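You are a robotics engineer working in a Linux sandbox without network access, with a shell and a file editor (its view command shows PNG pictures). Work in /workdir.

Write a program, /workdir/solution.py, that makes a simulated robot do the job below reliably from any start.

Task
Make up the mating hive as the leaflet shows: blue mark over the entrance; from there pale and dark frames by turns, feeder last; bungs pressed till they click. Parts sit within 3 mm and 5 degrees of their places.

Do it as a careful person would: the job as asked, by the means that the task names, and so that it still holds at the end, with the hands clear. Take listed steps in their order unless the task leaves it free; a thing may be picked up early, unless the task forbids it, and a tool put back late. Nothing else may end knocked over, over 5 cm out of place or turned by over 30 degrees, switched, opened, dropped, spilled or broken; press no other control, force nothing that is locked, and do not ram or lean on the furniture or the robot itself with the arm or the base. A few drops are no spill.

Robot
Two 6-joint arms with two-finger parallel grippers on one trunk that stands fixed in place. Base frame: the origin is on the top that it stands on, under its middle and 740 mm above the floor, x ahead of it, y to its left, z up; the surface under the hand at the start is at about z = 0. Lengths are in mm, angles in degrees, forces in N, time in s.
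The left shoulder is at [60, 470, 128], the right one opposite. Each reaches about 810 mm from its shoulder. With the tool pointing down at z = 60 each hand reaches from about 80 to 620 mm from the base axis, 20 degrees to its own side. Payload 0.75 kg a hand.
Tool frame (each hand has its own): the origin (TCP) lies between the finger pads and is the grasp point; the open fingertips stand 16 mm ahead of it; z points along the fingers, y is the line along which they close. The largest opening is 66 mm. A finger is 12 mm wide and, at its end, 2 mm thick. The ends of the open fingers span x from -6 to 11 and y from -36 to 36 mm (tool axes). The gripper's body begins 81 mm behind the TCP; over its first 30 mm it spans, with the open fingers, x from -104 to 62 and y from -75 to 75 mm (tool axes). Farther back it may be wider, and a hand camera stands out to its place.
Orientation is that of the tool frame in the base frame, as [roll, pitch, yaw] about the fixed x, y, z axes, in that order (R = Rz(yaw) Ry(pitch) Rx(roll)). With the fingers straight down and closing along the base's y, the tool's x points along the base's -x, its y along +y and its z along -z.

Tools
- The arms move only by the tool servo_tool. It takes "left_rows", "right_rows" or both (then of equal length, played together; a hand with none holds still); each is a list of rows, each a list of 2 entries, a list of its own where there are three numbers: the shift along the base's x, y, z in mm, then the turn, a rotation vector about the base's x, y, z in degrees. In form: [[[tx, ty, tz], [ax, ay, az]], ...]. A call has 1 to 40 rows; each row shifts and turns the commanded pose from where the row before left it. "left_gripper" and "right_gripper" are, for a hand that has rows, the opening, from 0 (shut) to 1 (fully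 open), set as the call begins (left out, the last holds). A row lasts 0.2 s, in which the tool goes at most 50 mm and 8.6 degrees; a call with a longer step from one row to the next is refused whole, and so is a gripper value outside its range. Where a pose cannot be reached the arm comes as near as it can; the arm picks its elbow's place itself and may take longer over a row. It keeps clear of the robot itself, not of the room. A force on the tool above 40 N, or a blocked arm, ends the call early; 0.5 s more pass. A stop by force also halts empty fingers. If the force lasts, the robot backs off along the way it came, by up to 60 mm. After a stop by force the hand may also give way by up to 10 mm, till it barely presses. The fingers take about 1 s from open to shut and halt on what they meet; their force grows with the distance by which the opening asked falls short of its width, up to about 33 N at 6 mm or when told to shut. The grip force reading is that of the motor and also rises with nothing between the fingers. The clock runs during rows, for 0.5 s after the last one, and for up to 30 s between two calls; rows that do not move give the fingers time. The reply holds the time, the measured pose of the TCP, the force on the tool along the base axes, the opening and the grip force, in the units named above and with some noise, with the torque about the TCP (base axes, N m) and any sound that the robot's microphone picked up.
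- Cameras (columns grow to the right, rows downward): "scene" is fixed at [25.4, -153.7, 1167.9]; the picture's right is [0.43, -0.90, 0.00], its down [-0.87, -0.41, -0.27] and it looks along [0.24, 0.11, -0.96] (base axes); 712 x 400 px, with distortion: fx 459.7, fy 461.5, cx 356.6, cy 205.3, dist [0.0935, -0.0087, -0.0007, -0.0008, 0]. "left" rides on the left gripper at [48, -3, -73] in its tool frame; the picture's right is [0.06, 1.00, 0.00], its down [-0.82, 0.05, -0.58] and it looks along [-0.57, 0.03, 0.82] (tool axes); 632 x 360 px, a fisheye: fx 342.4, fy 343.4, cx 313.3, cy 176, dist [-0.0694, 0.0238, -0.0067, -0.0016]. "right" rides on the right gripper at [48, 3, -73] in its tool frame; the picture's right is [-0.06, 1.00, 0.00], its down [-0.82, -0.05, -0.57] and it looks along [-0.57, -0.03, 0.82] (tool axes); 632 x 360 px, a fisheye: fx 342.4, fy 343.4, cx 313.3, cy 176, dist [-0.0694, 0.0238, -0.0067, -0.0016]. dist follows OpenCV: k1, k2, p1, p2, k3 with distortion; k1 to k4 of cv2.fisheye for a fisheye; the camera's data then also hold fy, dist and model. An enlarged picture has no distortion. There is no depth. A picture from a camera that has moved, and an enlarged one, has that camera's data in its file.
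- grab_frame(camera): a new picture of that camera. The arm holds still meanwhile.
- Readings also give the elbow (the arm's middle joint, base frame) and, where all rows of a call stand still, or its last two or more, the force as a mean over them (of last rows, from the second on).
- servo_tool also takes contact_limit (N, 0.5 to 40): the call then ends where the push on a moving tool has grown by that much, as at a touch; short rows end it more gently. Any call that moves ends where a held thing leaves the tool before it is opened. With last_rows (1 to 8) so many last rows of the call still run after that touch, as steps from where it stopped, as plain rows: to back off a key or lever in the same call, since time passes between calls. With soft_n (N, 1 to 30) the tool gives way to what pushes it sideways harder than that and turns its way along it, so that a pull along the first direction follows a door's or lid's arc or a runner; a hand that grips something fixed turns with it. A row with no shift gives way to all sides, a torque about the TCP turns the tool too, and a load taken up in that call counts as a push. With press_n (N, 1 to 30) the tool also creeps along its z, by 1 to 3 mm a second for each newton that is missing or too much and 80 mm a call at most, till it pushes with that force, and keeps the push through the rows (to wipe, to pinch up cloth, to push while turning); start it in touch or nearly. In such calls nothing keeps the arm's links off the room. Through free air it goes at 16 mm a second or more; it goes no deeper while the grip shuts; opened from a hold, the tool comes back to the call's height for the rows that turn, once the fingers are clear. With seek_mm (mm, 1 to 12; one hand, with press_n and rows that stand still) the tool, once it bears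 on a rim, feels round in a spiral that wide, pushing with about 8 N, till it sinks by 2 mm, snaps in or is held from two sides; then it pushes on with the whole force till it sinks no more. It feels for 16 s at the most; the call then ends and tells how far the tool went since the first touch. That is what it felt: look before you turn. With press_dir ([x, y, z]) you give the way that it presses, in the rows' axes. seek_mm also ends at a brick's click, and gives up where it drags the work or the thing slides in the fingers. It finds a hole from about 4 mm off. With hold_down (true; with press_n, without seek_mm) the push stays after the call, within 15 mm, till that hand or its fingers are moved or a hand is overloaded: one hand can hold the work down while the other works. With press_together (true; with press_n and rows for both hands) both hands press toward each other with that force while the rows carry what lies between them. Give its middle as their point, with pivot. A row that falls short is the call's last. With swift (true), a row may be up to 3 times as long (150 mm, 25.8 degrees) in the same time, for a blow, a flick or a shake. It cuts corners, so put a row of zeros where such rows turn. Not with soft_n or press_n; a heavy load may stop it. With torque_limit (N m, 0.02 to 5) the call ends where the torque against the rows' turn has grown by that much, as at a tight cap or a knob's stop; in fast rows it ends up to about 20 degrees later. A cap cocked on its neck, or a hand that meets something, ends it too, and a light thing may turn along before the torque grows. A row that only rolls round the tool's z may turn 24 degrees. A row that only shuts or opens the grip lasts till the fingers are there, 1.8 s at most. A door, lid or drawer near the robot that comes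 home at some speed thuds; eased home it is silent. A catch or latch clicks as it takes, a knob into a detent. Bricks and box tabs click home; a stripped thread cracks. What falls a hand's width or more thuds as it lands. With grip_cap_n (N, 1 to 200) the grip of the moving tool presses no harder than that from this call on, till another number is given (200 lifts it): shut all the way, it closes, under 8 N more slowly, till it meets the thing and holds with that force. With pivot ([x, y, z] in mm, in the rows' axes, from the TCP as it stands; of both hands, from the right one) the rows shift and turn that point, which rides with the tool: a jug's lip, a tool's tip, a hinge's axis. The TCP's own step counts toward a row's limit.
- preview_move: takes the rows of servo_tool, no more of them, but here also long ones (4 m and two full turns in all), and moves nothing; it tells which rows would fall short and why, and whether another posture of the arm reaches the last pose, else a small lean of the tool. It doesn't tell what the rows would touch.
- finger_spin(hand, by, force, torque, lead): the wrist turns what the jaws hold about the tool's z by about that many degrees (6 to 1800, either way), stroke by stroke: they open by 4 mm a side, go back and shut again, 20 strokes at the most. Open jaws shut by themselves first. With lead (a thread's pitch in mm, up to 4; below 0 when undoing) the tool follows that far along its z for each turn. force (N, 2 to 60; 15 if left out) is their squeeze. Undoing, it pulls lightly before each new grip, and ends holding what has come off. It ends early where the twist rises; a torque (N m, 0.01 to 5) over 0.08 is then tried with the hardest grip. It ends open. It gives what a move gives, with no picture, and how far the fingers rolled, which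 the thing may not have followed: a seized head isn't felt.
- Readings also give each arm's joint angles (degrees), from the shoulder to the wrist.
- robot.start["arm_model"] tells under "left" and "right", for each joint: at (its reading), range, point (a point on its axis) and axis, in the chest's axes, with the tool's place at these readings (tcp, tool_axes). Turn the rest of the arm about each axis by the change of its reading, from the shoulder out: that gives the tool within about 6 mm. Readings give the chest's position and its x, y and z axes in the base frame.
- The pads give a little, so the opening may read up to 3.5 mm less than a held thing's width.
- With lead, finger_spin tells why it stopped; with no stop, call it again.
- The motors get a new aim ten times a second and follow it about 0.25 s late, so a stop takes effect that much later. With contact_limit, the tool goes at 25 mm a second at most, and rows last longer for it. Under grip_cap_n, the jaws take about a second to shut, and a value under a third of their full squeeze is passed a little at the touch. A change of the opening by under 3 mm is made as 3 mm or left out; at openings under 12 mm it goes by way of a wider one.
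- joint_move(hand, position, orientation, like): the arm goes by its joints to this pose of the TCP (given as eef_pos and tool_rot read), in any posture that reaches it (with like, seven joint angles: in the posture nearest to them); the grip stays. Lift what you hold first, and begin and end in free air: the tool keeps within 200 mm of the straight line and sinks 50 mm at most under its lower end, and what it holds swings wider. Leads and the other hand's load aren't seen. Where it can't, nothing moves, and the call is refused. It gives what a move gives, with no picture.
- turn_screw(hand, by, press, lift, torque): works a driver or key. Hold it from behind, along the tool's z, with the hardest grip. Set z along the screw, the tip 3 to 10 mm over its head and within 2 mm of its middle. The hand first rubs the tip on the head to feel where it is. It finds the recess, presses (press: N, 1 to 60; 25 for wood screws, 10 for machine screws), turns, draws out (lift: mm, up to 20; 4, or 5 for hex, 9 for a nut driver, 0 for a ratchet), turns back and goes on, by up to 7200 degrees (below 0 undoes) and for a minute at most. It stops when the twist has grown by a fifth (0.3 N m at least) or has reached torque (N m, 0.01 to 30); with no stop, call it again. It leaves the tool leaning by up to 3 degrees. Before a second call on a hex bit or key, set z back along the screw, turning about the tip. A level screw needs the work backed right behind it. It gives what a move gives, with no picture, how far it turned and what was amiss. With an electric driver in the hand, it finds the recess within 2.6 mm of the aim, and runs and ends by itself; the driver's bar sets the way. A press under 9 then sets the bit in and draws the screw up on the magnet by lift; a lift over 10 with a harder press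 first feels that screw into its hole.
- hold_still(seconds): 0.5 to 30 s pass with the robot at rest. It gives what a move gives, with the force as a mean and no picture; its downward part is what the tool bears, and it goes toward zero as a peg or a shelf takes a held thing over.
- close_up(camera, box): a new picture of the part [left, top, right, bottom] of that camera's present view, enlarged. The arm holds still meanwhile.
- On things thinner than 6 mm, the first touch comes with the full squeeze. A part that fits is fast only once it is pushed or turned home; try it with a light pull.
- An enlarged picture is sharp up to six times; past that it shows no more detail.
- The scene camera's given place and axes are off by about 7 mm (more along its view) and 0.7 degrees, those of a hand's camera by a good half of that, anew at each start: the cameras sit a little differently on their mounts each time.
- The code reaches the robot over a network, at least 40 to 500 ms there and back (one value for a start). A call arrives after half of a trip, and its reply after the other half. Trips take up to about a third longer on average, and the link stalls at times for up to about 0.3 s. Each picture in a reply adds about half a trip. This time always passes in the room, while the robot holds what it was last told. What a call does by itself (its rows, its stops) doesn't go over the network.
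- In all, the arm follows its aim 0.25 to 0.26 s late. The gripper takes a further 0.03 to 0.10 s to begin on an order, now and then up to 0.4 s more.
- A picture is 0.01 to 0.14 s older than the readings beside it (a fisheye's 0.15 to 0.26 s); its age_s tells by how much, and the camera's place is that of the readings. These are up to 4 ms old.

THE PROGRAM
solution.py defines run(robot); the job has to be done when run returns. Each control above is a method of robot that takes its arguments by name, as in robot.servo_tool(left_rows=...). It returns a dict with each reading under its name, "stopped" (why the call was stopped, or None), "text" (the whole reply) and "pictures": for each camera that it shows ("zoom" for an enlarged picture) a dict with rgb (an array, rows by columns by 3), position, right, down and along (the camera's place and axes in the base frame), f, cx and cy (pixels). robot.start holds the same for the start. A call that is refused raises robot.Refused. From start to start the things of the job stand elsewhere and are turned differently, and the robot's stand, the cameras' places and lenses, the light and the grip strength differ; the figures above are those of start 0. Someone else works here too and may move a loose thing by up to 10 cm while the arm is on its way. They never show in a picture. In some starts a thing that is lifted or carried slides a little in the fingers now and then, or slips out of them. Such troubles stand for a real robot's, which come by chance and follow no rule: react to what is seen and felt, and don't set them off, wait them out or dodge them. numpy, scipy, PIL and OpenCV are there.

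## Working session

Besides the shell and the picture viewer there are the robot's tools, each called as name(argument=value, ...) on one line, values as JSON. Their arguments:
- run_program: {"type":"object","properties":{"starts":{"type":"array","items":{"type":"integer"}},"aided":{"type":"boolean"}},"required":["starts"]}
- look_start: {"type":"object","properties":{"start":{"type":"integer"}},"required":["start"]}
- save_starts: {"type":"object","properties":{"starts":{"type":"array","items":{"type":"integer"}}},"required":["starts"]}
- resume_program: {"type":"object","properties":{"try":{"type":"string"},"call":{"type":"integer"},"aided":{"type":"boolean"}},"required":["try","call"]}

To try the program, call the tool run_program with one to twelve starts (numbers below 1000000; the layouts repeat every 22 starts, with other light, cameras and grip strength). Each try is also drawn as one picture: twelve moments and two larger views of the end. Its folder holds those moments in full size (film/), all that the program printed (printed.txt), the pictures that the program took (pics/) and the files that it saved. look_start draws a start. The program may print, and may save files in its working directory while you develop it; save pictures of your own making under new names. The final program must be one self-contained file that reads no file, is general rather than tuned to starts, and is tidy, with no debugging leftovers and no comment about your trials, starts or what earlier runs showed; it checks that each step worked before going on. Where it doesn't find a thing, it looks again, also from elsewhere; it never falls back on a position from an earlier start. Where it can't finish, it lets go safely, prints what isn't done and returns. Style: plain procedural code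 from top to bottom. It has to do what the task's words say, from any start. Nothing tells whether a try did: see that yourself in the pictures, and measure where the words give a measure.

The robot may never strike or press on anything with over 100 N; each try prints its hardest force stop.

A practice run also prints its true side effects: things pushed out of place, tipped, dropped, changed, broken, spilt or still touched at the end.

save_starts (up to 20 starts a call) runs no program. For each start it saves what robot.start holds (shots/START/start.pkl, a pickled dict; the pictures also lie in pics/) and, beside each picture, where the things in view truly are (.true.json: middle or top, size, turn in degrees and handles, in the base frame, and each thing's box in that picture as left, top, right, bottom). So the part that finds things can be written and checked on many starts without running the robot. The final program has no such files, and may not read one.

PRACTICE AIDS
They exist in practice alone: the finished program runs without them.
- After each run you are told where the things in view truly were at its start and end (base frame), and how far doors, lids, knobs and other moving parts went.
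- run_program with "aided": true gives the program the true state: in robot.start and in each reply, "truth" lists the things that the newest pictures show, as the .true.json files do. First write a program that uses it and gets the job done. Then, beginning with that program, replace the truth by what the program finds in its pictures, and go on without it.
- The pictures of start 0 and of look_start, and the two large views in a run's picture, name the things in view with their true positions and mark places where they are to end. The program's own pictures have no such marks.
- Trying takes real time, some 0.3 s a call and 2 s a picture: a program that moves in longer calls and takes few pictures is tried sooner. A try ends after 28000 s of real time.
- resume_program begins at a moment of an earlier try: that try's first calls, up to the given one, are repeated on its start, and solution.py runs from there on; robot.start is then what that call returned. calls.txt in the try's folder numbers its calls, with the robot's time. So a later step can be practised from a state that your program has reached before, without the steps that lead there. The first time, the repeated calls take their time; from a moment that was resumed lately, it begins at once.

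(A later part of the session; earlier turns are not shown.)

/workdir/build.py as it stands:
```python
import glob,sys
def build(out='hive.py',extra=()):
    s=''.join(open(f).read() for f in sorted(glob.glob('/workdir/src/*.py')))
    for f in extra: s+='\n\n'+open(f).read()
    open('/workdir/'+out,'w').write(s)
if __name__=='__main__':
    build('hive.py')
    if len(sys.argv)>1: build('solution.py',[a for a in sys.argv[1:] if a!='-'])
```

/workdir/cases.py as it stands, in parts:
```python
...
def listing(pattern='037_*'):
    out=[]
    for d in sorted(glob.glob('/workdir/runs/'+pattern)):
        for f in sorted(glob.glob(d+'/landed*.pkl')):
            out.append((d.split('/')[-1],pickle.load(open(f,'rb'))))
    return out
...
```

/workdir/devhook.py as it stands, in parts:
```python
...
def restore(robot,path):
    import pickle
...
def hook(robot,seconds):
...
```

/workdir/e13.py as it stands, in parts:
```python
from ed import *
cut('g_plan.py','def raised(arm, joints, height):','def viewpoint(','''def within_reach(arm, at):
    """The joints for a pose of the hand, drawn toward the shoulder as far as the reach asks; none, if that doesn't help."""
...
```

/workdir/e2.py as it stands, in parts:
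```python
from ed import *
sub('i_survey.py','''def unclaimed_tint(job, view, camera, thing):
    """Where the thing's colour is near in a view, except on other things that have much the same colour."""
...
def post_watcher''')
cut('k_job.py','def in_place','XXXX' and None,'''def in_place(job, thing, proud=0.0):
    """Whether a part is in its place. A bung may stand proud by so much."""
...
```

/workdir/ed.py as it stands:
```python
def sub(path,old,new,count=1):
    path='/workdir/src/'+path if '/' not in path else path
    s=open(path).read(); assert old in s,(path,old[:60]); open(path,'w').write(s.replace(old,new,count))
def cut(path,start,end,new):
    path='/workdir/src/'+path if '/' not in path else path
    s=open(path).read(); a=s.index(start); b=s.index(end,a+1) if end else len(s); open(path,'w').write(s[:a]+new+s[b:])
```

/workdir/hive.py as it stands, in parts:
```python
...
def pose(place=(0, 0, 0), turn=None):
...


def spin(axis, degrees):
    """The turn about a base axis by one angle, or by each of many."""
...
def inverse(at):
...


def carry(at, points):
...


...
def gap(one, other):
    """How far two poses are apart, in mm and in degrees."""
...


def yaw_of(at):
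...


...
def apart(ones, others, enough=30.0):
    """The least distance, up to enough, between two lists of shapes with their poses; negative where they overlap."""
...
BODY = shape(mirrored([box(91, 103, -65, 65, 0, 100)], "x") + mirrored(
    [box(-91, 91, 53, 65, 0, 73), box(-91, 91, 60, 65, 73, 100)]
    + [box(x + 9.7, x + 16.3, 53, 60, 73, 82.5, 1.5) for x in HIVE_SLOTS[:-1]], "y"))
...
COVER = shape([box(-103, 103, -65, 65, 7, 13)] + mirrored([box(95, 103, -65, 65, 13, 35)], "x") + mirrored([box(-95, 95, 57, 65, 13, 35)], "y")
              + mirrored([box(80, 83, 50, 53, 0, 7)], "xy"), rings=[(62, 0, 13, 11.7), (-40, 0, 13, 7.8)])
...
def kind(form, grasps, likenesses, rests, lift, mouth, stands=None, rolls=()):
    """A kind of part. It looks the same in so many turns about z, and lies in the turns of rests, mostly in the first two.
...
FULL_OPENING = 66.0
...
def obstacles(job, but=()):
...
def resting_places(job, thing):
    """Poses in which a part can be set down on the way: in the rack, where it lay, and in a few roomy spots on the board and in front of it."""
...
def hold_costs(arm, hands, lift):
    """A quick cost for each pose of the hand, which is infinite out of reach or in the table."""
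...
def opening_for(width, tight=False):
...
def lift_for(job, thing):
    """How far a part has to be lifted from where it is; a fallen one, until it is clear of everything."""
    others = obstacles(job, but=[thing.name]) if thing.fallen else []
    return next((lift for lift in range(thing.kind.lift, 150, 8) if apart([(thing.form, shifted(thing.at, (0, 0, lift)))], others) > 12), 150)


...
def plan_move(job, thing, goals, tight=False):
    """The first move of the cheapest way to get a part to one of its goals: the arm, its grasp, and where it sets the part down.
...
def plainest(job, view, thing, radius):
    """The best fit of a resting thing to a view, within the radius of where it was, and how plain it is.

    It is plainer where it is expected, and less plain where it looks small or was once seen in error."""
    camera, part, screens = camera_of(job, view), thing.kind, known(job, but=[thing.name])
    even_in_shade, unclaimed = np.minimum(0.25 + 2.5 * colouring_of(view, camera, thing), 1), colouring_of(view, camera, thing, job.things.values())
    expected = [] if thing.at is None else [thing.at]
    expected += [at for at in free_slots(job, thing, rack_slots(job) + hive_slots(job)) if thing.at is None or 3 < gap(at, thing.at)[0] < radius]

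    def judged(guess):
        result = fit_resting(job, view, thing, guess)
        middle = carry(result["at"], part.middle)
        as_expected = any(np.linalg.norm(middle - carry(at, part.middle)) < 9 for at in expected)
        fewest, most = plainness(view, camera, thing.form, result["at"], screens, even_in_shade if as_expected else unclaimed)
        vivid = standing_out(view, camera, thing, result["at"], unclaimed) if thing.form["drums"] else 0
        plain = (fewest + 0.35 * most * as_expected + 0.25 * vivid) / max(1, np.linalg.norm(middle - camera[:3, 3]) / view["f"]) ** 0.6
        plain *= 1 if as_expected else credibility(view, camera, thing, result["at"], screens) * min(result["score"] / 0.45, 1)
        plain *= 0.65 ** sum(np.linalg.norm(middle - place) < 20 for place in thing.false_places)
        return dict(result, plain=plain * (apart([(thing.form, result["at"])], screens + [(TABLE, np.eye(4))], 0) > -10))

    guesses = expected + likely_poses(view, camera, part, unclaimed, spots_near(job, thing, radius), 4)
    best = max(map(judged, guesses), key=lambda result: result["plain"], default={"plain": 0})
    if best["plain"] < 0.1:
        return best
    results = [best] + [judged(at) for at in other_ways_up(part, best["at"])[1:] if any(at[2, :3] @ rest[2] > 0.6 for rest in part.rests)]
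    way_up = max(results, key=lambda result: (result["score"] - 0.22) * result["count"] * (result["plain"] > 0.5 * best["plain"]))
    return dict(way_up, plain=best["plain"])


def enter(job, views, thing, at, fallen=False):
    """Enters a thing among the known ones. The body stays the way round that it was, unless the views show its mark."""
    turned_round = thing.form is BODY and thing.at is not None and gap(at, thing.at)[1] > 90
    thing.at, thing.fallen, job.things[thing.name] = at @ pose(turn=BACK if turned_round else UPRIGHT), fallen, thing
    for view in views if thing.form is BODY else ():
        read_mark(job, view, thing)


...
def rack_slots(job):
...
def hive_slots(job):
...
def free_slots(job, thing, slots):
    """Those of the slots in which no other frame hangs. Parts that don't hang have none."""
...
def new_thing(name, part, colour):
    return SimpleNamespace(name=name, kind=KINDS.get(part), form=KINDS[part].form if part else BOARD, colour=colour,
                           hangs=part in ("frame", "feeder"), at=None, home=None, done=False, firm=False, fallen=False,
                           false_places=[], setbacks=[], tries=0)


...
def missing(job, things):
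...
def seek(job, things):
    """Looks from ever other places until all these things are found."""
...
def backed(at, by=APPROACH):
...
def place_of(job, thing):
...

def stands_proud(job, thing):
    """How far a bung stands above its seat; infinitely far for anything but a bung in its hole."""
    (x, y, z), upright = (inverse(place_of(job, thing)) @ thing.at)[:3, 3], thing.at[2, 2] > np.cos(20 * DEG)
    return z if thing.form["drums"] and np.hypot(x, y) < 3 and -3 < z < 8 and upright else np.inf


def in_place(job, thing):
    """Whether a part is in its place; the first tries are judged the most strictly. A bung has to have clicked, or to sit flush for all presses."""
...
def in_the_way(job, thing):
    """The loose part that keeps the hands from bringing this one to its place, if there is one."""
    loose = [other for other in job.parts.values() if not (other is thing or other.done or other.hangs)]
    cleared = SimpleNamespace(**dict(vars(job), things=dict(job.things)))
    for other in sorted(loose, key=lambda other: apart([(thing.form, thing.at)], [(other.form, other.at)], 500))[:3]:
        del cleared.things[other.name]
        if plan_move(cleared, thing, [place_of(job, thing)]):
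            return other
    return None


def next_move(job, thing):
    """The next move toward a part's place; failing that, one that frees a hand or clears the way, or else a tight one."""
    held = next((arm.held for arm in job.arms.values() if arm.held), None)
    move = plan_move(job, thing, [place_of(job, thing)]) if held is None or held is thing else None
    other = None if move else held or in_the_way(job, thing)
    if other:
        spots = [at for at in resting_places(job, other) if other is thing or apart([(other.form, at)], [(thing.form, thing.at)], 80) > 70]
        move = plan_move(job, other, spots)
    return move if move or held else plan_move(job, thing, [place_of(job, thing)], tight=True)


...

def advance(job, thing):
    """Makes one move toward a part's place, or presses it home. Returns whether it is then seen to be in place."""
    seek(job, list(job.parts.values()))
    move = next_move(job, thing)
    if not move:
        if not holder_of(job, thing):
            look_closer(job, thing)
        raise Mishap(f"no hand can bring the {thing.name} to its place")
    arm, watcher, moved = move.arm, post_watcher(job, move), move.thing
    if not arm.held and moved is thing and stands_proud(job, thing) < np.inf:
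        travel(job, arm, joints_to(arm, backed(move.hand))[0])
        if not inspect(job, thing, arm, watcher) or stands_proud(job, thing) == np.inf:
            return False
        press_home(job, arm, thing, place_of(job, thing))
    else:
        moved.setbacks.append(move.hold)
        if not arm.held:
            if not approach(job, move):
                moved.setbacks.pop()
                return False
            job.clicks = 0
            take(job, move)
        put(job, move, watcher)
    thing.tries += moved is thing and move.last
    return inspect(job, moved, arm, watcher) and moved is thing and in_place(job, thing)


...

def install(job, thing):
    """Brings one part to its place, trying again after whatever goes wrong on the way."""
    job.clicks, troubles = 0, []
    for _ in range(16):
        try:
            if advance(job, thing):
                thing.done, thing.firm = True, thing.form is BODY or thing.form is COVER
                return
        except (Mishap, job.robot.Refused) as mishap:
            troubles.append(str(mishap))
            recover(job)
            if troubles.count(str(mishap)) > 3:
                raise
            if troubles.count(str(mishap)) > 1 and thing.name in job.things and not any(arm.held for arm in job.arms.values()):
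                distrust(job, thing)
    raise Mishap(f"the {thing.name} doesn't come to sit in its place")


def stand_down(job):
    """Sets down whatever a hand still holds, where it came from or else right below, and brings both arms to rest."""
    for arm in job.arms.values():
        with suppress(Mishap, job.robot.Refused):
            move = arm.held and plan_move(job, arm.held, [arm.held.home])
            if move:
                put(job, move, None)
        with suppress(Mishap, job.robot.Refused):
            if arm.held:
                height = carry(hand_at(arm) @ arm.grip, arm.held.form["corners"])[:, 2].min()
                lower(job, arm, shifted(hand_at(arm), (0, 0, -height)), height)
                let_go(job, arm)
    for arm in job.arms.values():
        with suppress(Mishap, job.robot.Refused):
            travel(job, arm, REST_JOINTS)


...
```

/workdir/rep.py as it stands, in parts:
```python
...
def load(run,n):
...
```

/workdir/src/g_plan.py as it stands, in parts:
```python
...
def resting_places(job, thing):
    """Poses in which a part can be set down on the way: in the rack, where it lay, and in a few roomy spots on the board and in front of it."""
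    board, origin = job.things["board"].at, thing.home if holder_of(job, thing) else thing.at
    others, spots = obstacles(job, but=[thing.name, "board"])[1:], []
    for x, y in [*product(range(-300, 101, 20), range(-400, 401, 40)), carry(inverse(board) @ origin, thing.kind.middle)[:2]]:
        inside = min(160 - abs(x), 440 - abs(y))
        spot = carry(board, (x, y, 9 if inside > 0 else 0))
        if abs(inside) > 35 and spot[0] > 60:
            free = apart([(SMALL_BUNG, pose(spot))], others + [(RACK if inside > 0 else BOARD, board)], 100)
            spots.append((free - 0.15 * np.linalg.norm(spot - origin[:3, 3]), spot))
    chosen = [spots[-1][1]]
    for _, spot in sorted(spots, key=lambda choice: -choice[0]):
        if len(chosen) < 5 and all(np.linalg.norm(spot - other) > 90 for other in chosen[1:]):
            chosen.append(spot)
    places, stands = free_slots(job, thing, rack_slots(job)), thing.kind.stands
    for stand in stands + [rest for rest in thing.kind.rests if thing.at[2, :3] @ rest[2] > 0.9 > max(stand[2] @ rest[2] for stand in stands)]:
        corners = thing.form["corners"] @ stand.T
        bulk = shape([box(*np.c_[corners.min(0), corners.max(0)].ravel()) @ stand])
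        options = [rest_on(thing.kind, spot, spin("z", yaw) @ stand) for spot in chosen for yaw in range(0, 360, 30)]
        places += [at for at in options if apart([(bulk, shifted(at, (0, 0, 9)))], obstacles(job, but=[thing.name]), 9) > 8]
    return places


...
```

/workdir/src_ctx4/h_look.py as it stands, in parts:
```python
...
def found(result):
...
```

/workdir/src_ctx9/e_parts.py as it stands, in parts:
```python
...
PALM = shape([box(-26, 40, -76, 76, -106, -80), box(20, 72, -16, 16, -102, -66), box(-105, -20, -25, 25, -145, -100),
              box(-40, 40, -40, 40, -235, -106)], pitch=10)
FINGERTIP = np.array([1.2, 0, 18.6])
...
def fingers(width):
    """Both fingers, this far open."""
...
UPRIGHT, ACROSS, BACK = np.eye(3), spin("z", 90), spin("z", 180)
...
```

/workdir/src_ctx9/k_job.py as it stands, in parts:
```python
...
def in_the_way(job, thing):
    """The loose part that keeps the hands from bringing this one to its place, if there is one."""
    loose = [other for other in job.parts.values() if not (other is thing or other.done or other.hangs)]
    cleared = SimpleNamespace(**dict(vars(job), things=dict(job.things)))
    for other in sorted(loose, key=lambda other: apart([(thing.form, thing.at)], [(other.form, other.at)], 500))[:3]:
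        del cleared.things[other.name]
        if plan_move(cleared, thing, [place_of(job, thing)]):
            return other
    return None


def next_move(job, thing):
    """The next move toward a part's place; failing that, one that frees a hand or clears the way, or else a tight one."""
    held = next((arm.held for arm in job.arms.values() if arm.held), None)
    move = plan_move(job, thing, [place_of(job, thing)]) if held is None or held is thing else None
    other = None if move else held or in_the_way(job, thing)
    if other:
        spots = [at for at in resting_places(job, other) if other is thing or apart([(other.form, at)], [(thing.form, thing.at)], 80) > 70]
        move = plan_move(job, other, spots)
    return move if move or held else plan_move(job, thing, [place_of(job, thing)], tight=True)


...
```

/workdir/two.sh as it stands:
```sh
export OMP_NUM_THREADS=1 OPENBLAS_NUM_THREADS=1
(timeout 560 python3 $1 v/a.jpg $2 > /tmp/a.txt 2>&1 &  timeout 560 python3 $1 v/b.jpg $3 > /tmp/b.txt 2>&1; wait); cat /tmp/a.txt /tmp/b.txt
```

```bash
cd /workdir && cat t54.py; PAT='038_*' python3 - <<'EOF'
from cases import *
for i,(r,c) in enumerate(listing('038_*')): print(i,r[-2:],c['name'],c['ns'][0],end=' | ')
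EOF
```

```text
from cases import *
import sys,mont,time,os,resource
L=listing(os.environ.get('PAT','037_*')); ims=[]; R=[]
old=hive.fit
def f(shots,items,reaches=(10,6,4,3)):
    v=old(shots,items,reaches)
    if reaches==(8,5,3,2): R.append(dict(items[thing.name]))
    return v
hive.fit=f
for i in map(int,sys.argv[2:]):
    job,views,thing,T=case(*L[i]); t0=time.time(); R.clear(); thing.false_places=[np.zeros(3)]*int(os.environ.get('SEED',0))
    locate_fallen(job,views,thing); ok=thing.name in job.things
    def err(at):
        m=carry(at,thing.kind.middle); x=min(T,key=lambda x:np.linalg.norm(x['m']-m),default=None)
        return (round(np.linalg.norm(x['m']-m)),round(np.degrees(np.arccos(at[2,2]))-x['tilt'])) if x else None
    R.sort(key=lambda r:-(r['score']-.25)*r['count']); b=R[0]
    o=next((r for r in R if sum(gap(r['at']@pose(thing.kind.middle),turned_like(thing.kind,b['at'],r['at'])@pose(thing.kind.middle)))>25),b)
    print(i,thing.name,len(views),f'{time.time()-t0:.0f}s',ok and err(thing.at),' | '.join(f"{r['count']}/{r['score']:.2f} {err(r['at'])}" for r in (b,o)),flush=True)
    if ok: pickle.dump(thing.at,open(f"v/found{L[i][0][:3]}_{i}.pkl",'wb'))
print('MB',resource.getrusage(resource.RUSAGE_SELF).ru_maxrss//1000)
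0 46 entrance block 39 | 1 46 feeder 64 | 2 46 dark frame 1 84 | 3 46 dark frame 1 116 | 4 46 dark frame 1 141 | 5 46 dark frame 1 159 | 6 46 dark frame 1 199 | 7 46 pale frame 1 240 | 8 46 pale frame 2 269 | 9 46 roof 318 | 10 53 entrance block 36 | 11 53 feeder 61 | 12 53 dark frame 1 88 | 13 53 dark frame 1 128 | 14 53 dark frame 1 155 | 15 53 pale frame 1 201 | 16 53 pale frame 1 219 | 17 53 pale frame 1 237 | 18 53 pale frame 1 257 | 19 53 pale frame 1 272 | 20 53 pale frame 1 312 | 21 53 pale frame 1 333 | 22 53 pale frame 1 374 | 23 53 pale frame 1 408 | 24 53 pale frame 1 448 | 25 53 roof 541 | 26 61 feeder 44 | 27 61 dark frame 1 62 | 28 61 dark frame 2 85 | 29 61 pale frame 2 129 | 30 61 yellow bung 165 | 31 61 red bung 196 | 32 78 entrance block 64 | 33 78 feeder 102 | 34 78 dark frame 1 122 | 35 78 dark frame 1 165 | 36 78 dark frame 1 192 | 37 78 pale frame 1 236 | 38 78 pale frame 1 264 | 39 78 pale frame 1 296 | 40 78 pale frame 1 323 | 41 78 pale frame 1 360 | 42 78 pale frame 1 400 | 43 78 pale frame 1 423 | 44 78 pale frame 2 453 | 45 78 roof 511 | 
```

```bash
cd /workdir && PAT='038_*' bash two.sh t54.py "15 27 30" "34 37 2"; cat t52.py; PAT='038_*' timeout 200 python3 t52.py v/a.jpg 15 27 30 34 37
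```

```text
15 pale frame 1 7 27s False 659/0.26 (14, -94) | 809/0.24 (83, 69)
27 dark frame 1 5 20s False 1015/0.27 (41, 169) | 140/0.18 (188, -3)
30 yellow bung 7 26s False 377/0.12 (189, -129) | 387/0.12 (223, -168)
MB 411
34 dark frame 1 7 27s (1, -1) 627/0.60 (1, -1) | 947/0.30 (23, 45)
37 pale frame 1 7 26s False 523/0.31 (11, 98) | 604/0.26 (19, -77)
2 dark frame 1 7 27s (2, 0) 738/0.53 (2, 0) | 610/0.21 (3, 26)
MB 430
from cases import *
import sys,mont
L=listing(); ims=[]; 
for i in map(int,sys.argv[1:]):
    job,views,thing,T=case(*L[i]); drop=carry(thing.at,thing.kind.middle)
    print(i,L[i][0],thing.name,drop.round(),[(x['m'].round().tolist(),x['tilt'],x['yaw']) for x in T])
    m=min(T,key=lambda x:np.linalg.norm((x['m']-drop)[:2]))['m'] if T else drop*(1,1,.3)
    row=[crop(v,bgr(v,.8),m,240,256) for v in views]; cv2.putText(row[0],f'{i} {thing.name}',(3,14),0,.5,(0,255,255),1)
    ims+=row+[row[0]*0]*(5-len(row))
mont.mont(ims,'v/a.jpg',5)Traceback (most recent call last):
  File "/workdir/t52.py", line 4, in <module>
    for i in map(int,sys.argv[1:]):
             ~~~^^^^^^^^^^^^^^^^^^
ValueError: invalid literal for int() with base 10: 'v/a.jpg'
```

```bash
cd /workdir && sed -i "s/L=listing(); ims=\[\]; /import os; L=listing(os.environ.get('PAT','037_*')); ims=[]/; s/(5-len(row))/(7-len(row))/; s/'v\/a.jpg',5/'v\/a.jpg',7/" t52.py && PAT='038_*' timeout 200 python3 t52.py 15 27 30 37
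```

```text
15 038_start53 pale frame 1 [318. -89. 201.] [([312.0, -39.0, 84.0], 103, 88.0)]
27 038_start61 dark frame 1 [ 269. -219.  163.] [([272.0, -231.0, 60.0], 7, -74.0)]
30 038_start61 yellow bung [259. 110.  97.] [([307.0, 140.0, 20.0], 180, -82.0)]
37 038_start78 pale frame 1 [314. -82. 196.] [([312.0, -42.0, 76.0], 79, -90.0)]
```

View /workdir/v/a.jpg

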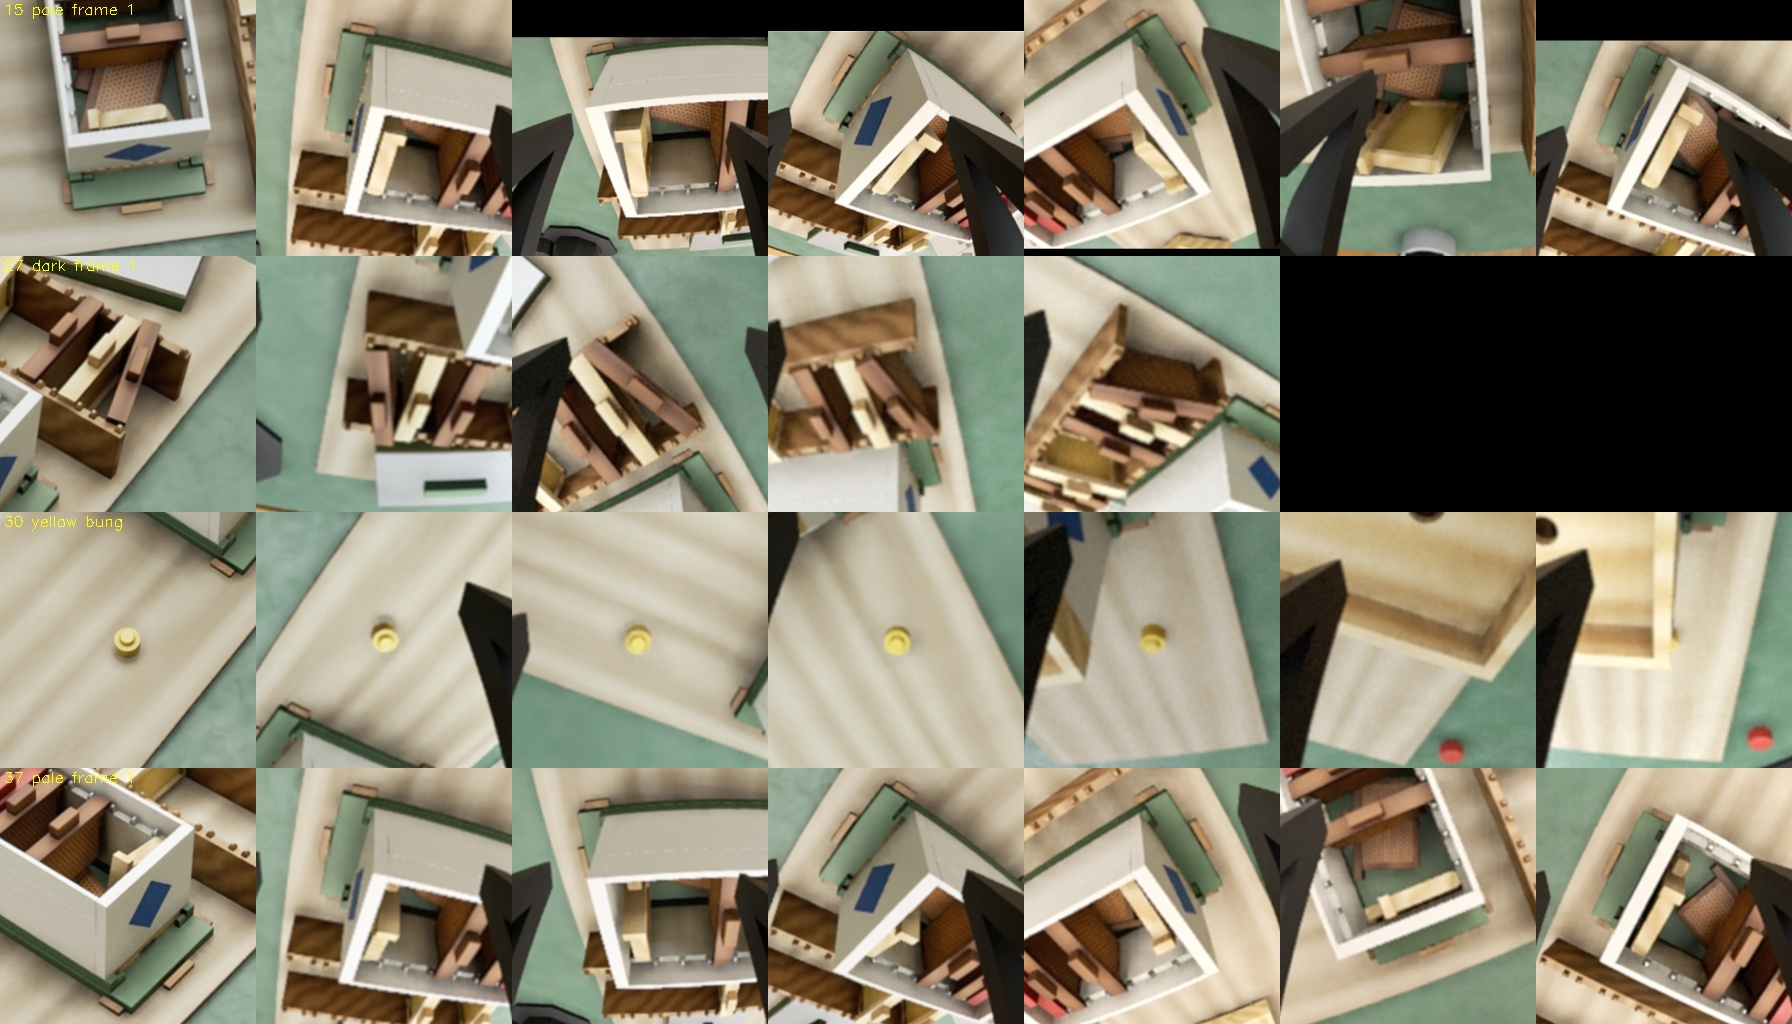

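```bash
cd /workdir && cat > /tmp/e.py <<'EOF'
from ed import *
sub('i_survey.py','free_slots(job, thing, rack_slots(job) + hive_slots(job)) if thing.at','free_slots(job, thing, rack_slots(job)) if thing.at')
sub('i_survey.py','''done=False, firm=False, fallen=False,
                           false_places''','''done=False, firm=False, fallen=False,
                           aside=False, false_places''')
sub('g_plan.py','''a fallen one, until it is clear of everything."""
    others = obstacles(job, but=[thing.name]) if thing.fallen else []''','''one that has fallen or goes back out of the hive, until it is clear of everything."""
    others = obstacles(job, but=[thing.name]) if thing.fallen or thing.aside else []''')
sub('k_job.py','''def stands_proud(''','''def goals_of(job, thing):
    """Where a part is to go: to its place or, while the hive is taken apart, back into the rack or else anywhere aside."""
    if thing.aside:
        return free_slots(job, thing, rack_slots(job)) or resting_places(job, thing)
    return [place_of(job, thing)]


def stands_proud(''')
sub('k_job.py','''        if plan_move(cleared, thing, [place_of(job, thing)]):''','''        if plan_move(cleared, thing, goals_of(job, thing)):''')
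sub('k_job.py','''    move = plan_move(job, thing, [place_of(job, thing)]) if held''','''    move = plan_move(job, thing, goals_of(job, thing)) if held''')
sub('k_job.py','''plan_move(job, thing, [place_of(job, thing)], tight=True)''','''plan_move(job, thing, goals_of(job, thing), tight=True)''')
sub('k_job.py','''def advance(job, thing):
    """Makes one move toward a part's place, or presses it home. Returns whether it is then seen to be in place."""
    seek(job, list(job.parts.values()))
    move = next_move(job, thing)
    if not move:''','''def shut_in(job, thing):
    """Whether a frame has fallen down between the walls of the body."""
    body = job.parts["body"]
    middle = carry(inverse(body.at) @ thing.at, thing.kind.middle)
    return thing.hangs and thing.fallen and body.done and (np.abs(middle) < BODY["high"]).all()


def dig_out(job, frame):
    """Takes the hive apart down to its floor, hangs the frame that lay in it back in the rack, and builds the hive up again."""
    built = [thing for thing in job.parts.values() if thing.done]
    for thing in [*reversed(built[1:]), frame]:
        if thing is frame:
            del job.things[frame.name]
        thing.aside, thing.done, thing.firm = True, False, False
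        bring(job, thing)
        thing.aside, thing.tries, thing.setbacks = False, 0, []
    for thing in built:
        install(job, thing)


def advance(job, thing):
    """Makes one move toward a part's goal, or presses it home. Returns whether it is then seen to be there."""
    seek(job, list(job.parts.values()))
    move = next_move(job, thing)
    if not move and shut_in(job, thing):
        dig_out(job, thing)
        return False
    if not move:''')
sub('k_job.py','''and moved is thing and in_place(job, thing)''','''and moved is thing and (move.last if thing.aside else in_place(job, thing))''')
sub('k_job.py','''def install(job, thing):
    """Brings one part to its place, trying''','''def bring(job, thing):
    """Brings one part to its goal, trying''')
sub('k_job.py','''                thing.done, thing.firm = True, thing.form is BODY or thing.form is COVER
''','')
sub('k_job.py','''def stand_down(''','''def install(job, thing):
    bring(job, thing)
    thing.done, thing.firm = True, thing.form is BODY or thing.form is COVER


def stand_down(''')
EOF
PYTHONPATH=/workdir python3 /tmp/e.py && python3 build.py && python3 undef.py hive.py | grep -v "unused local"
sed -i 's/fallen=False)/fallen=False,aside=False)/' devworld.py
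cat > t61.py <<'EOF'
# offline dig-out plans
from rep import *
import sys,time
def desc(h):
    z=h[:3,2]; return f"lean {np.degrees(np.arccos(-z[2])):.0f}@{np.degrees(np.arctan2(z[1],z[0])):.0f} roll {np.degrees(np.arcsin(h[2,1])):.0f}"
for a in sys.argv[2:]:
    run,n=a.split(':'); job,_,frame,st=load(run,int(n)); built=[t for t in job.parts.values() if t.done]; print(a,shut_in(job,frame))
    for t in job.parts.values(): t.home=t.at
    for th in [*reversed(built[1:]),frame]:
        th.aside,th.done,th.firm=True,False,False
        for i in range(5):
            t0=time.time(); m=next_move(job,th)
            if not m: print('  NONE',th.name); break
            t=m.thing; print('  ',t.name,m.arm.hand,'w',m.width,'lift',m.lift,m.tight,desc(t.at@m.grasp),'->',desc(m.hand),m.place[:3,3].round().tolist(),m.place[:3,2].round().tolist(),round(yaw_of(m.place)),round(time.time()-t0,1))
            t.at=t.home=m.place; t.fallen=False
            if m.last and t is th: break
        th.aside=False
EOF
bash two.sh t61.py "038_start46:91 038_start53:95" "038_start78:172 038_start78:271"
```

```text
unused globals ['bung_grasps', 'frame_grasps', 'run']
038_start46:91 True
   feeder right w 31.6 lift 105 False lean 35@1 roll 0 -> lean 35@1 roll 0 [241.0, -224.0, 12.0] [0.0, 0.0, 1.0] 1 0.1
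   body right w 5 lift 113 False lean 10@1 roll -0 -> lean 10@-90 roll 0 [87.0, -211.0, 0.0] [0.0, 0.0, 1.0] -90 0.4
   dark frame 1 left w 17.7 lift 97 False lean 36@-63 roll 25 -> lean 50@-0 roll 0 [302.0, 112.0, 7.0] [0.0, 0.0, 1.0] 90 1.1
   dark frame 1 right w 31.6 lift 97 False lean 35@90 roll 0 -> lean 35@1 roll 0 [367.0, -222.0, 12.0] [0.0, 0.0, 1.0] -179 0.0
038_start53:95 True
   feeder right w 31.6 lift 105 False lean 40@1 roll 0 -> lean 40@1 roll 0 [253.0, -221.0, 12.0] [0.0, 0.0, 1.0] 1 0.1
   body right w 5 lift 25 False lean 0@64 roll 0 -> lean 0@0 roll 0 [99.0, -208.0, 0.0] [0.0, 0.0, 1.0] 90 0.4
   dark frame 1 right w 31.6 lift 97 True lean 14@65 roll -1 -> lean 10@-60 roll -0 [240.0, -368.0, 18.0] [0.0, -1.0, 0.0] -123 3.5
   dark frame 1 right w 31.6 lift 97 False lean 50@120 roll 0 -> lean 40@1 roll 0 [379.0, -219.0, 12.0] [0.0, 0.0, 1.0] -179 0.1
038_start78:172 True
   feeder right w 31.6 lift 105 False lean 35@-1 roll 0 -> lean 35@-1 roll 0 [246.0, -214.0, 12.0] [0.0, 0.0, 1.0] -1 0.1
   body right w 5 lift 25 False lean 0@2 roll 0 -> lean 0@0 roll 0 [92.0, -197.0, 0.0] [0.0, 0.0, 1.0] 90 0.3
   body right w 5 lift 25 False lean 5@-90 roll 0 -> lean 5@-90 roll 0 [92.0, -197.0, 0.0] [0.0, 0.0, 1.0] 90 2.7
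   body right w 5 lift 25 False lean 5@-90 roll 0 -> lean 5@-90 roll 0 [92.0, -197.0, 0.0] [0.0, 0.0, 1.0] 90 2.7
   body right w 5 lift 25 False lean 5@-90 roll 0 -> lean 5@-90 roll 0 [92.0, -197.0, 0.0] [0.0, 0.0, 1.0] 90 2.7
   body right w 5 lift 25 False lean 5@-90 roll 0 -> lean 5@-90 roll 0 [92.0, -197.0, 0.0] [0.0, 0.0, 1.0] 90 2.7
   body right w 5 lift 25 False lean 5@-90 roll 0 -> lean 5@-90 roll 0 [92.0, -197.0, 0.0] [0.0, 0.0, 1.0] 90 2.7
038_start78:271 True
   dark frame 3 right w 31.6 lift 105 False lean 25@-1 roll -0 -> lean 25@179 roll 0 [246.0, -214.0, 12.0] [0.0, 0.0, 1.0] -1 0.1
   dark frame 2 right w 31.6 lift 105 False lean 25@-1 roll -0 -> lean 25@179 roll 0 [288.0, -214.0, 12.0] [0.0, 0.0, 1.0] -1 0.1
   feeder right w 31.6 lift 105 False lean 35@-1 roll 0 -> lean 35@-1 roll 0 [456.0, -216.0, 12.0] [0.0, 0.0, 1.0] -1 0.1
   body right w 5 lift 121 False lean 5@-1 roll 0 -> lean 5@90 roll 0 [92.0, -197.0, 0.0] [0.0, 0.0, 1.0] 90 0.3
   pale frame 1 left w 17.7 lift 97 False lean 39@-92 roll -0 -> lean 40@-120 roll 0 [154.0, 2.0, -2.0] [0.0, 0.0, 1.0] -30 1.0
   pale frame 1 right w 31.6 lift 97 False lean 10@150 roll 0 -> lean 10@179 roll 0 [330.0, -215.0, 12.0] [0.0, 0.0, 1.0] -1 0.1
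```

```bash
cd /workdir && cat > /tmp/e.py <<'EOF'
from ed import *
sub('k_job.py','''if not (other is thing or other.done or other.hangs)]''','''if not (other is thing or other.done or other.hangs or len(other.setbacks) > 2)]''')
sub('k_job.py','''        spots = [at for at in resting_places(job, other) if other is thing or apart([(other.form, at)], [(thing.form, thing.at)], 80) > 70]
        move = plan_move(job, other, spots)''','''        spots = [at for at in resting_places(job, other) if other is thing or apart([(other.form, at)], [(thing.form, thing.at)], 80) > 70]
        move = plan_move(job, other, [at for at in spots if held or gap(at, other.at)[0] > 60])''')
sub('/workdir/t61.py',"t.at=t.home=m.place;","t.at=t.home=m.place; t.setbacks.append(m.hold);")
sub('/workdir/t61.py',"        th.aside=False","        th.aside=False; th.setbacks=[]")
EOF
PYTHONPATH=/workdir python3 /tmp/e.py && python3 build.py && bash two.sh t61.py "038_start53:95" "038_start78:172"; head -3 runs/038_start53/calls.txt; grep -E "^ *32[56] " runs/038_start53/calls.txt; ls runs/038_start{46,78}/ck_seek*
```

```text
038_start53:95 True
   feeder right w 31.6 lift 105 False lean 40@1 roll 0 -> lean 40@1 roll 0 [253.0, -221.0, 12.0] [0.0, 0.0, 1.0] 1 0.1
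   body right w 5 lift 25 False lean 0@64 roll 0 -> lean 0@0 roll 0 [99.0, -208.0, 0.0] [0.0, 0.0, 1.0] 90 0.4
   dark frame 1 right w 31.6 lift 97 True lean 14@65 roll -1 -> lean 10@-60 roll -0 [240.0, -368.0, 18.0] [0.0, -1.0, 0.0] -123 3.5
   dark frame 1 right w 31.6 lift 97 False lean 50@120 roll 0 -> lean 40@1 roll 0 [379.0, -219.0, 12.0] [0.0, 0.0, 1.0] -179 0.1
038_start78:172 True
   feeder right w 31.6 lift 105 False lean 35@-1 roll 0 -> lean 35@-1 roll 0 [246.0, -214.0, 12.0] [0.0, 0.0, 1.0] -1 0.1
   body right w 5 lift 25 False lean 0@2 roll 0 -> lean 0@0 roll 0 [92.0, -197.0, 0.0] [0.0, 0.0, 1.0] 90 0.3
  NONE dark frame 1
1 5.5 s servo_tool
2 6.4 s joint_move
3 12.3 s servo_tool
325 736.2 s close_up
326 736.4 s close_up
runs/038_start46/ck_seek189.pkl
runs/038_start46/ck_seek263.pkl
runs/038_start46/ck_seek302.pkl
runs/038_start46/ck_seek339.pkl
runs/038_start46/ck_seek370.pkl
runs/038_start46/ck_seek422.pkl
runs/038_start46/ck_seek551.pkl
runs/038_start46/ck_seek670.pkl
runs/038_start46/ck_seek84.pkl
runs/038_start46/ck_seek913.pkl
runs/038_start78/ck_seek107.pkl
runs/038_start78/ck_seek1186.pkl
runs/038_start78/ck_seek288.pkl
runs/038_start78/ck_seek356.pkl
runs/038_start78/ck_seek403.pkl
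runs/038_start78/ck_seek440.pkl
runs/038_start78/ck_seek566.pkl
runs/038_start78/ck_seek612.pkl
runs/038_start78/ck_seek654.pkl
runs/038_start78/ck_seek692.pkl
runs/038_start78/ck_seek735.pkl
runs/038_start78/ck_seek790.pkl
runs/038_start78/ck_seek843.pkl
runs/038_start78/ck_seek901.pkl
```

```bash
cd /workdir && cat > t62.py <<'EOF'
from rep import *
job,_,thing,st=load('038_start78',172); part=thing.kind; del job.things['body'],job.things['feeder']
G=np.array([g[0] for g in part.grasps]); rows=[]
for arm in job.arms.values():
    H=(thing.at@part.takings)@G[:,None]; c=hold_costs(arm,H,lift_for(job,thing))
    for g,l in zip(*np.nonzero(np.isfinite(c))):
        at=H[g,l]; w=part.grasps[g][1]; others=obstacles(job); back=backed(at)
        tips=[min(apart([(fingers(round(opening_for(w,True))),backed(at,b))],o,4) for b in(0,12,30)) for o in(obstacles(job,but=[thing.name]),[(thing.form,thing.at)])]
        palm=min(apart([(PALM,at),(PALM,back)],others,22),5+apart([(fingers(FULL_OPENING),back)],others,17))
        rows.append((min(min(tips)+1,palm-7),f"{arm.hand[0]} w{w} {carry(G[g],FINGERTIP).round()} lean{np.degrees(np.arccos(-at[2,2])):.0f} tips{np.round(tips,1)} palm{palm:.0f} c{c[g,l]:.0f}"))
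rows.sort(key=lambda r:-r[0]); print('\n'.join(r[1] for r in rows[:10:2]))
EOF
python3 t62.py; PYTHONPATH=/workdir python3 -c "
from ed import *
sub('e_parts.py','[(0, 0, 78), (0, 0, 80)], UPRIGHT, (-108, -100, -90, 90, 100, 108)','[(0, 0, 76), (0, 0, 78), (0, 0, 80)], UPRIGHT, (-108, -100, -90, 90, 100, 108)')"; python3 build.py; python3 t62.py
```

```text
r w31.6 [ 0.  0. 80.] lean13 tips[1.5 1. ] palm22 c1
r w31.6 [ 0.  0. 78.] lean3 tips[2.4 0.3] palm22 c4
r w31.6 [ 5.  0. 79.] lean8 tips[ 0.3 -0. ] palm22 c2
r w31.6 [ 0.  0. 80.] lean21 tips[ 2.2 -0.8] palm22 c1
r w31.6 [ 5.  0. 80.] lean13 tips[ 0.9 -1.1] palm22 c1
r w31.6 [ 0.  0. 80.] lean13 tips[1.5 1. ] palm22 c1
r w31.6 [ 0.  0. 78.] lean3 tips[2.4 0.3] palm22 c4
r w31.6 [ 5.  0. 79.] lean8 tips[ 0.3 -0. ] palm22 c2
r w31.6 [ 0.  0. 80.] lean21 tips[ 2.2 -0.8] palm22 c1
r w31.6 [ 5.  0. 80.] lean13 tips[ 0.9 -1.1] palm22 c1
```

```bash
cd /workdir && PYTHONPATH=/workdir python3 -c "
from ed import *
sub('e_parts.py','[(0, 0, 76), (0, 0, 78), (0, 0, 80)]','[(0, 0, 78), (0, 0, 80)]')"; python3 build.py; cat > t62.py <<'EOF'
from rep import *
import time
job,_,thing,st=load('038_start78',172); part=thing.kind; job.things['feeder'].at=rack_slots(job)[0]; b=job.things['body']; b.at=pose((92,-197,0),spin('z',90)); b.done=b.firm=False; thing.aside=True
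R=resting_places(job,thing); print(len(R),{(tuple(carry(a,part.middle)[:2].round()),round(a[2,2],1)) for a in R})
old=hive.cheapest_moves; N=[0]
def f(c,*a):
    N[0]+=1; r=old(c,*a); f.c=c; return r
hive.cheapest_moves=f
for tight in(False,True):
    t0=time.time(); m=plan_move(job,thing,goals_of(job,thing),tight); print(m and m.place[:3,3],N,time.time()-t0,np.isfinite(f.c).sum(1)[:2])
del job.things['body']; m=plan_move(job,thing,goals_of(job,thing)); print(m.place.round(1))
EOF
python3 t62.py
```

```text
141 {((np.float64(372.0), np.float64(-215.0)), np.float64(1.0)), ((np.float64(116.0), np.float64(162.0)), np.float64(0.0)), ((np.float64(375.0), np.float64(120.0)), np.float64(0.0)), ((np.float64(475.0), np.float64(118.0)), np.float64(0.0)), ((np.float64(256.0), np.float64(161.0)), np.float64(0.0)), ((np.float64(256.0), np.float64(161.0)), np.float64(0.2)), ((np.float64(116.0), np.float64(162.0)), np.float64(0.2)), ((np.float64(375.0), np.float64(120.0)), np.float64(0.2)), ((np.float64(475.0), np.float64(118.0)), np.float64(0.2)), ((np.float64(375.0), np.float64(120.0)), np.float64(1.0)), ((np.float64(256.0), np.float64(161.0)), np.float64(1.0)), ((np.float64(116.0), np.float64(162.0)), np.float64(1.0)), ((np.float64(475.0), np.float64(118.0)), np.float64(1.0))}
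None [31] 0.5592145919799805 [19 78]
None [62] 0.5908660888671875 [19 78]
[[  -0.    -0.    -1.   135.2]
 [   0.    -1.     0.  -197.3]
 [  -1.    -0.     0.     8.8]
 [   0.     0.     0.     1. ]]
```

```bash
cd /workdir && cat /tmp/a.txt /tmp/b.txt >/dev/null; cat > /tmp/e.py <<'EOF'
from ed import *
sub('g_plan.py','''        if len(chosen) < 5 and all(np.linalg.norm(spot - other) > 90 for other in chosen[1:]):''','''        if sum(other[1] * spot[1] > 0 for other in chosen[1:]) < 3 and all(np.linalg.norm(spot - other) > 90 for other in chosen[1:]):''')
sub('g_plan.py','and in a few roomy spots on the board and in front of it.','and in the three roomiest spots on either side.')
EOF
PYTHONPATH=/workdir python3 /tmp/e.py && python3 build.py; python3 t62.py | cut -c1-200;  export OMP_NUM_THREADS=1 OPENBLAS_NUM_THREADS=1; (timeout 560 python3 t16.py 0 1 2 3 4 5 6 7 8 9 > /tmp/a.txt 2>&1 & timeout 560 python3 t16.py 10 11 12 13 14 15 16 17 18 19 > /tmp/b.txt 2>&1; wait); cat /tmp/a.txt /tmp/b.txt | grep -B1 -A1 -E '\(\[|NONE|Error' | cut -c1-175
```

```text
151 {((np.float64(372.0), np.float64(-215.0)), np.float64(1.0)), ((np.float64(116.0), np.float64(162.0)), np.float64(0.0)), ((np.float64(375.0), np.float64(120.0)), np.float64(0.0)), ((np.float64(154.
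[ 249.94 -315.59   17.85] [302] 1.5993847846984863 [ 2 73]
[ 249.94 -315.59   17.85] [632] 1.664306640625 [ 8 73]
[[  -0.    -0.    -1.   135.2]
 [   0.    -1.     0.  -197.3]
 [  -1.    -0.     0.     8.8]
 [   0.     0.     0.     1. ]]
   block left w 12 tip [0. 1. 4.] lean 18@29 roll 0 camunder -> lean 10@-90 roll 0 camunder spare 48.0 palm 32 21  0.2
   small bung left w 24.0 tip [ 2.  1. 14.] lean 40@170 roll 0 camtop -> lean 50@0 roll 0 camunder spare 127.0 palm 22 19 ([244.0, 150.0, 20.0], [1.0, 0.0, 0.0], 0) 2.4
   small bung left w 24.0 tip [ 3.  0. 13.] lean 40@180 roll 0 camtop -> lean 50@-90 roll 0 camunder spare 86.0 palm 31 18  0.1
--
   block left w 12 tip [1. 1. 5.] lean 14@5 roll 10 camtop -> lean 10@-90 roll 0 camtop spare 50.0 palm 18 23  0.6
   body left w 5 tip [  0. -62.  81.] lean 0@0 roll 0 camtop -> lean 0@0 roll 0 camtop spare 152.0 palm 40 40 ([275.0, 270.0, 9.0], [0.0, 0.0, 1.0], 150) 1.2
   body left w 5 tip [ 3. 62. 81.] lean 15@150 roll 0 camtop -> lean 15@-0 roll 0 camtop spare 27.0 palm 40 40  0.0
--
   block left w 12 tip [-1.  1.  5.] lean 14@-17 roll 10 camunder -> lean 10@-90 roll 0 camunder spare 48.0 palm 18 21  0.3
   big bung left w 32.0 tip [ 4. -0. 17.] lean 7@-179 roll 0 camtop -> lean 10@120 roll 0 camtop spare 122.0 palm 25 30 ([480.0, 341.0, 24.0], [-0.0, 1.0, 0.0], -123) 5.1
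   big bung left w 32.0 tip [-3.  0. 13.] lean 50@-60 roll 0 camunder -> lean 40@-60 roll 0 camtop spare 5.0 palm 22 29  0.2
--
start 9
   body left w 5 tip [-1. 62. 81.] lean 5@180 roll 0 camtop -> lean 5@90 roll 0 camtop spare 142.0 palm 40 40 ([95.0, 190.0, 0.0], [0.0, 0.0, 1.0], -90) 2.8
   block left w 12 tip [-0. -1.  4.] lean 10@-91 roll 0 camunder -> lean 10@-90 roll 0 camunder spare 48.0 palm 40 40  0.1
--
start 12
   block left w 14 tip [ 1. 24.  7.] lean 30@-87 roll 0 camunder -> lean 60@-120 roll -0 camtop spare 65.0 palm 24 23 ([101.0, -214.0, 52.0], [-1.0, 1.0, 0.0], 60) 14.8
   block right w 12 tip [1. 3. 7.] lean 50@-15 roll -0 camtop -> lean 40@30 roll 0 camunder spare 82.0 palm 40 24 ([155.0, -130.0, 0.0], [0.0, 0.0, 1.0], -60) 7.7
   block right w 12 tip [-0.  0.  4.] lean 0@0 roll 0 camtop -> lean 0@0 roll 0 camtop spare 100.0 palm 20 34  0.0
```

```bash
cd /workdir && ls runs/038_start61/ck_seek*; cat > x11.py <<'EOF'
# practice only: resumes at a saved search, for the lost part alone
def run(robot):
    import glob,time,re
    S=hook(robot,2400); found=[]
    for f in glob.glob('/workdir/runs/03[89]_*/ck_seek*.pkl')+glob.glob('/workdir/runs/04?_*/ck_seek*.pkl'):
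        n=int(re.findall(r'seek(\d+)',f)[0]); times={int(l.split()[0]):float(l.split()[1]) for l in open(f.rsplit('/',1)[0]+'/calls.txt') if l.split()[0].isdigit()} if glob.glob(f.rsplit('/',1)[0]+'/calls.txt') else {}
        if n in times: found.append((abs(times[n]-robot.start['t']),f))
    job=restore(robot,min(found)[1]); thing=missing(job,job.parts.values())[0]; print(min(found),thing.name)
    try: install(job,thing)
    except Mishap as e: print('Not done',e)
    stand_down(job); print('; '.join(S.notes)[:600],round(time.time()-S.t0))
EOF
python3 build.py devhook.py x11.py
```

```text
runs/038_start61/ck_seek132.pkl
runs/038_start61/ck_seek207.pkl
runs/038_start61/ck_seek280.pkl
runs/038_start61/ck_seek489.pkl
runs/038_start61/ck_seek643.pkl
runs/038_start61/ck_seek769.pkl
```

resume_program(try="038_start53", call=326)

```text
start 53: the program ran to its end; ended at 1442 s after 349 calls; force stops 0; side effects: none; picture: runs/039_start53/film.png
truly, at the start (base frame, mm): entrance block middle [283.0, 126.0, 16.0], turned -91.0 degrees; hive body middle [405.0, 125.0, 59.0], turned -90.0 degrees; pale wax frame middle [417.0, -225.0, 56.0], turned -90.0 degrees; dark comb frame middle [249.0, -225.0, 56.0], turned -90.0 degrees; pale wax frame middle [291.0, -225.0, 56.0], turned -90.0 degrees; dark comb frame middle [333.0, -225.0, 56.0], turned -90.0 degrees; pale wax frame middle [501.0, -225.0, 56.0], turned -90.0 degrees; dark comb frame middle [459.0, -225.0, 56.0], turned -90.0 degrees; frame feeder middle [375.0, -225.0, 56.0], turned -90.0 degrees; hive inner cover middle [471.0, 361.0, 23.0], turned 121.0 degrees; hive roof middle [477.0, -390.0, 32.0], turned 85.0 degrees; feed bung middle [265.0, 283.0, 20.0], turned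 74.0 degrees; queen cell bung middle [201.0, 409.0, 11.0], turned 118.0 degrees; hive floor middle [374.0, -50.0, 28.0], turned -90.0 degrees; hive work board middle [375.0, -50.0, 40.0], turned -90.0 degrees; hive leaflet middle [668.0, -72.0, 133.0], turned -91.0 degrees
truly, at the end (base frame, mm): entrance block middle [294.0, -49.0, 28.0], turned 90.0 degrees; hive body middle [391.0, -50.0, 86.0], turned -90.0 degrees; pale wax frame middle [418.0, -225.0, 56.0], turned -90.0 degrees; dark comb frame middle [339.0, -50.0, 91.0], turned -90.0 degrees; pale wax frame middle [291.0, -225.0, 56.0], turned -90.0 degrees; dark comb frame middle [333.0, -225.0, 56.0], turned -90.0 degrees; pale wax frame middle [501.0, -225.0, 56.0], turned -90.0 degrees; dark comb frame middle [459.0, -225.0, 56.0], turned -90.0 degrees; frame feeder middle [468.0, -49.0, 91.0], turned 90.0 degrees; hive inner cover middle [471.0, 361.0, 23.0], turned 121.0 degrees; hive roof middle [477.0, -390.0, 32.0], turned 85.0 degrees; feed bung middle [265.0, 283.0, 20.0], turned 74.0 degrees; queen cell bung middle [201.0, 409.0, 11.0], turned 118.0 degrees
(0.0, '/workdir/runs/038_start53/ck_seek326.pkl') dark frame 1
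dark frame 1: the right hand is held up; body x2; dark frame 1 x2 613
```

```bash
cd /workdir; grep -E "PLAN|DONE|MISHAP|STOP|OFF|DROP|FALLEN|GAVEUP|SOUND|tight|unsettled" runs/039_start53/log.txt | cut -c1-170
```

```text
[  60 c353] FALLEN dark frame 1 [8, 9, 10, 11, 12, 13, 14] ([372.0, -39.0, 28.0], 'tilt', 86)
[  61 c353] PLAN15 dark frame 1 none
[  62 c353] PLAN16 dark frame 1 none
[  63 c353] PLAN17 dark frame 1 none
[  63 c353] PLAN18 dark frame 1 none
[  64 c353]    tight
[  64 c353] PLAN19 dark frame 1 none
[  64 c353] PLAN20 feeder right  w 31.6 tip [-3.  0. 75.] roll 0 lean 40>40@1 camunder goal [ 253.  -221.1   12.5]
[ 121 c387] PLAN26 body right  w 5 tip [  0. -62.  81.] roll 0 lean 0>0@0 camtop goal [  98.8 -208.5    0. ]
[ 235 c444] FALLEN dark frame 1 [38, 39, 40, 41, 42, 43, 44] ([371.0, -40.0, 29.0], 'tilt', 88)
[ 249 c446] PLAN45 dark frame 1 right  w 31.6 tip [-0. -0. 80.] roll 0 lean 12>10@-60 camunder REST [ 240.2 -368.3   17.8]
[ 269 c461] MISHAP the right hand is held up @ ['advance', 'take', 'settle']
[ 276 c466] PLAN47 dark frame 1 none
[ 276 c466] PLAN48 dark frame 1 none
[ 277 c466] PLAN49 dark frame 1 none
[ 278 c466] PLAN50 dark frame 1 none
[ 281 c468]    tight
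[ 281 c468] PLAN51 dark frame 1 right  w 31.6 tip [-0.  0. 80.] roll 0 lean 12>10@-60 camunder REST [ 240.2 -368.3   17.8]
[ 322 c500] PLAN56 dark frame 1 right  w 31.6 tip [ 3.  0. 75.] roll 0 lean 48>40@1 camtop goal [ 379.  -219.1   12.5]
[ 383 c535] PLAN62 entrance block right  w 12 tip [-0.  0.  3.] roll -0 lean 0>0@-47 camtop goal [294.3 -44.7  21.5]
[ 422 c564] DONE entrance block 1 [-0.  0. -0.] [ 0.  -0.   0.2]
[ 422 c564] PLAN68 body right  w 5 tip [ -0. -62.  81.] roll -0 lean 0>0@-47 camunder goal [390.8 -43.3  36.1]
[ 432 c569] PLAN71 body right  w 5 tip [ -0. -63.  81.] roll -0 lean 0>0@-47 camunder goal [390.8 -43.3  36.1]
[ 475 c596] DONE body 2 [-0.3 -0.2 -0.1] [-0.1 -0.   0.1]
[ 475 c596] PLAN77 feeder right  w 31.6 tip [ 3. -0. 75.] roll 0 lean 36>35@1 camtop goal [468.5 -42.2  48.1]
[ 535 c632] DONE feeder 1 [ 0.2  0.5 -0.1] [ 0.1 -0.2  0.1]
[ 535 c632] PLAN84 dark frame 1 right  w 31.6 tip [ 1.  0. 74.] roll 0 lean 15>15@1 camtop goal [338.5 -44.3  48. ]
[ 587 c661]    unsettled [ 1.4 -2.2 -0.1] 0.4
[ 605 c673] DONE dark frame 1 2 [-0.  -0.3 -0. ] [-0.   0.1 -0.3]
```

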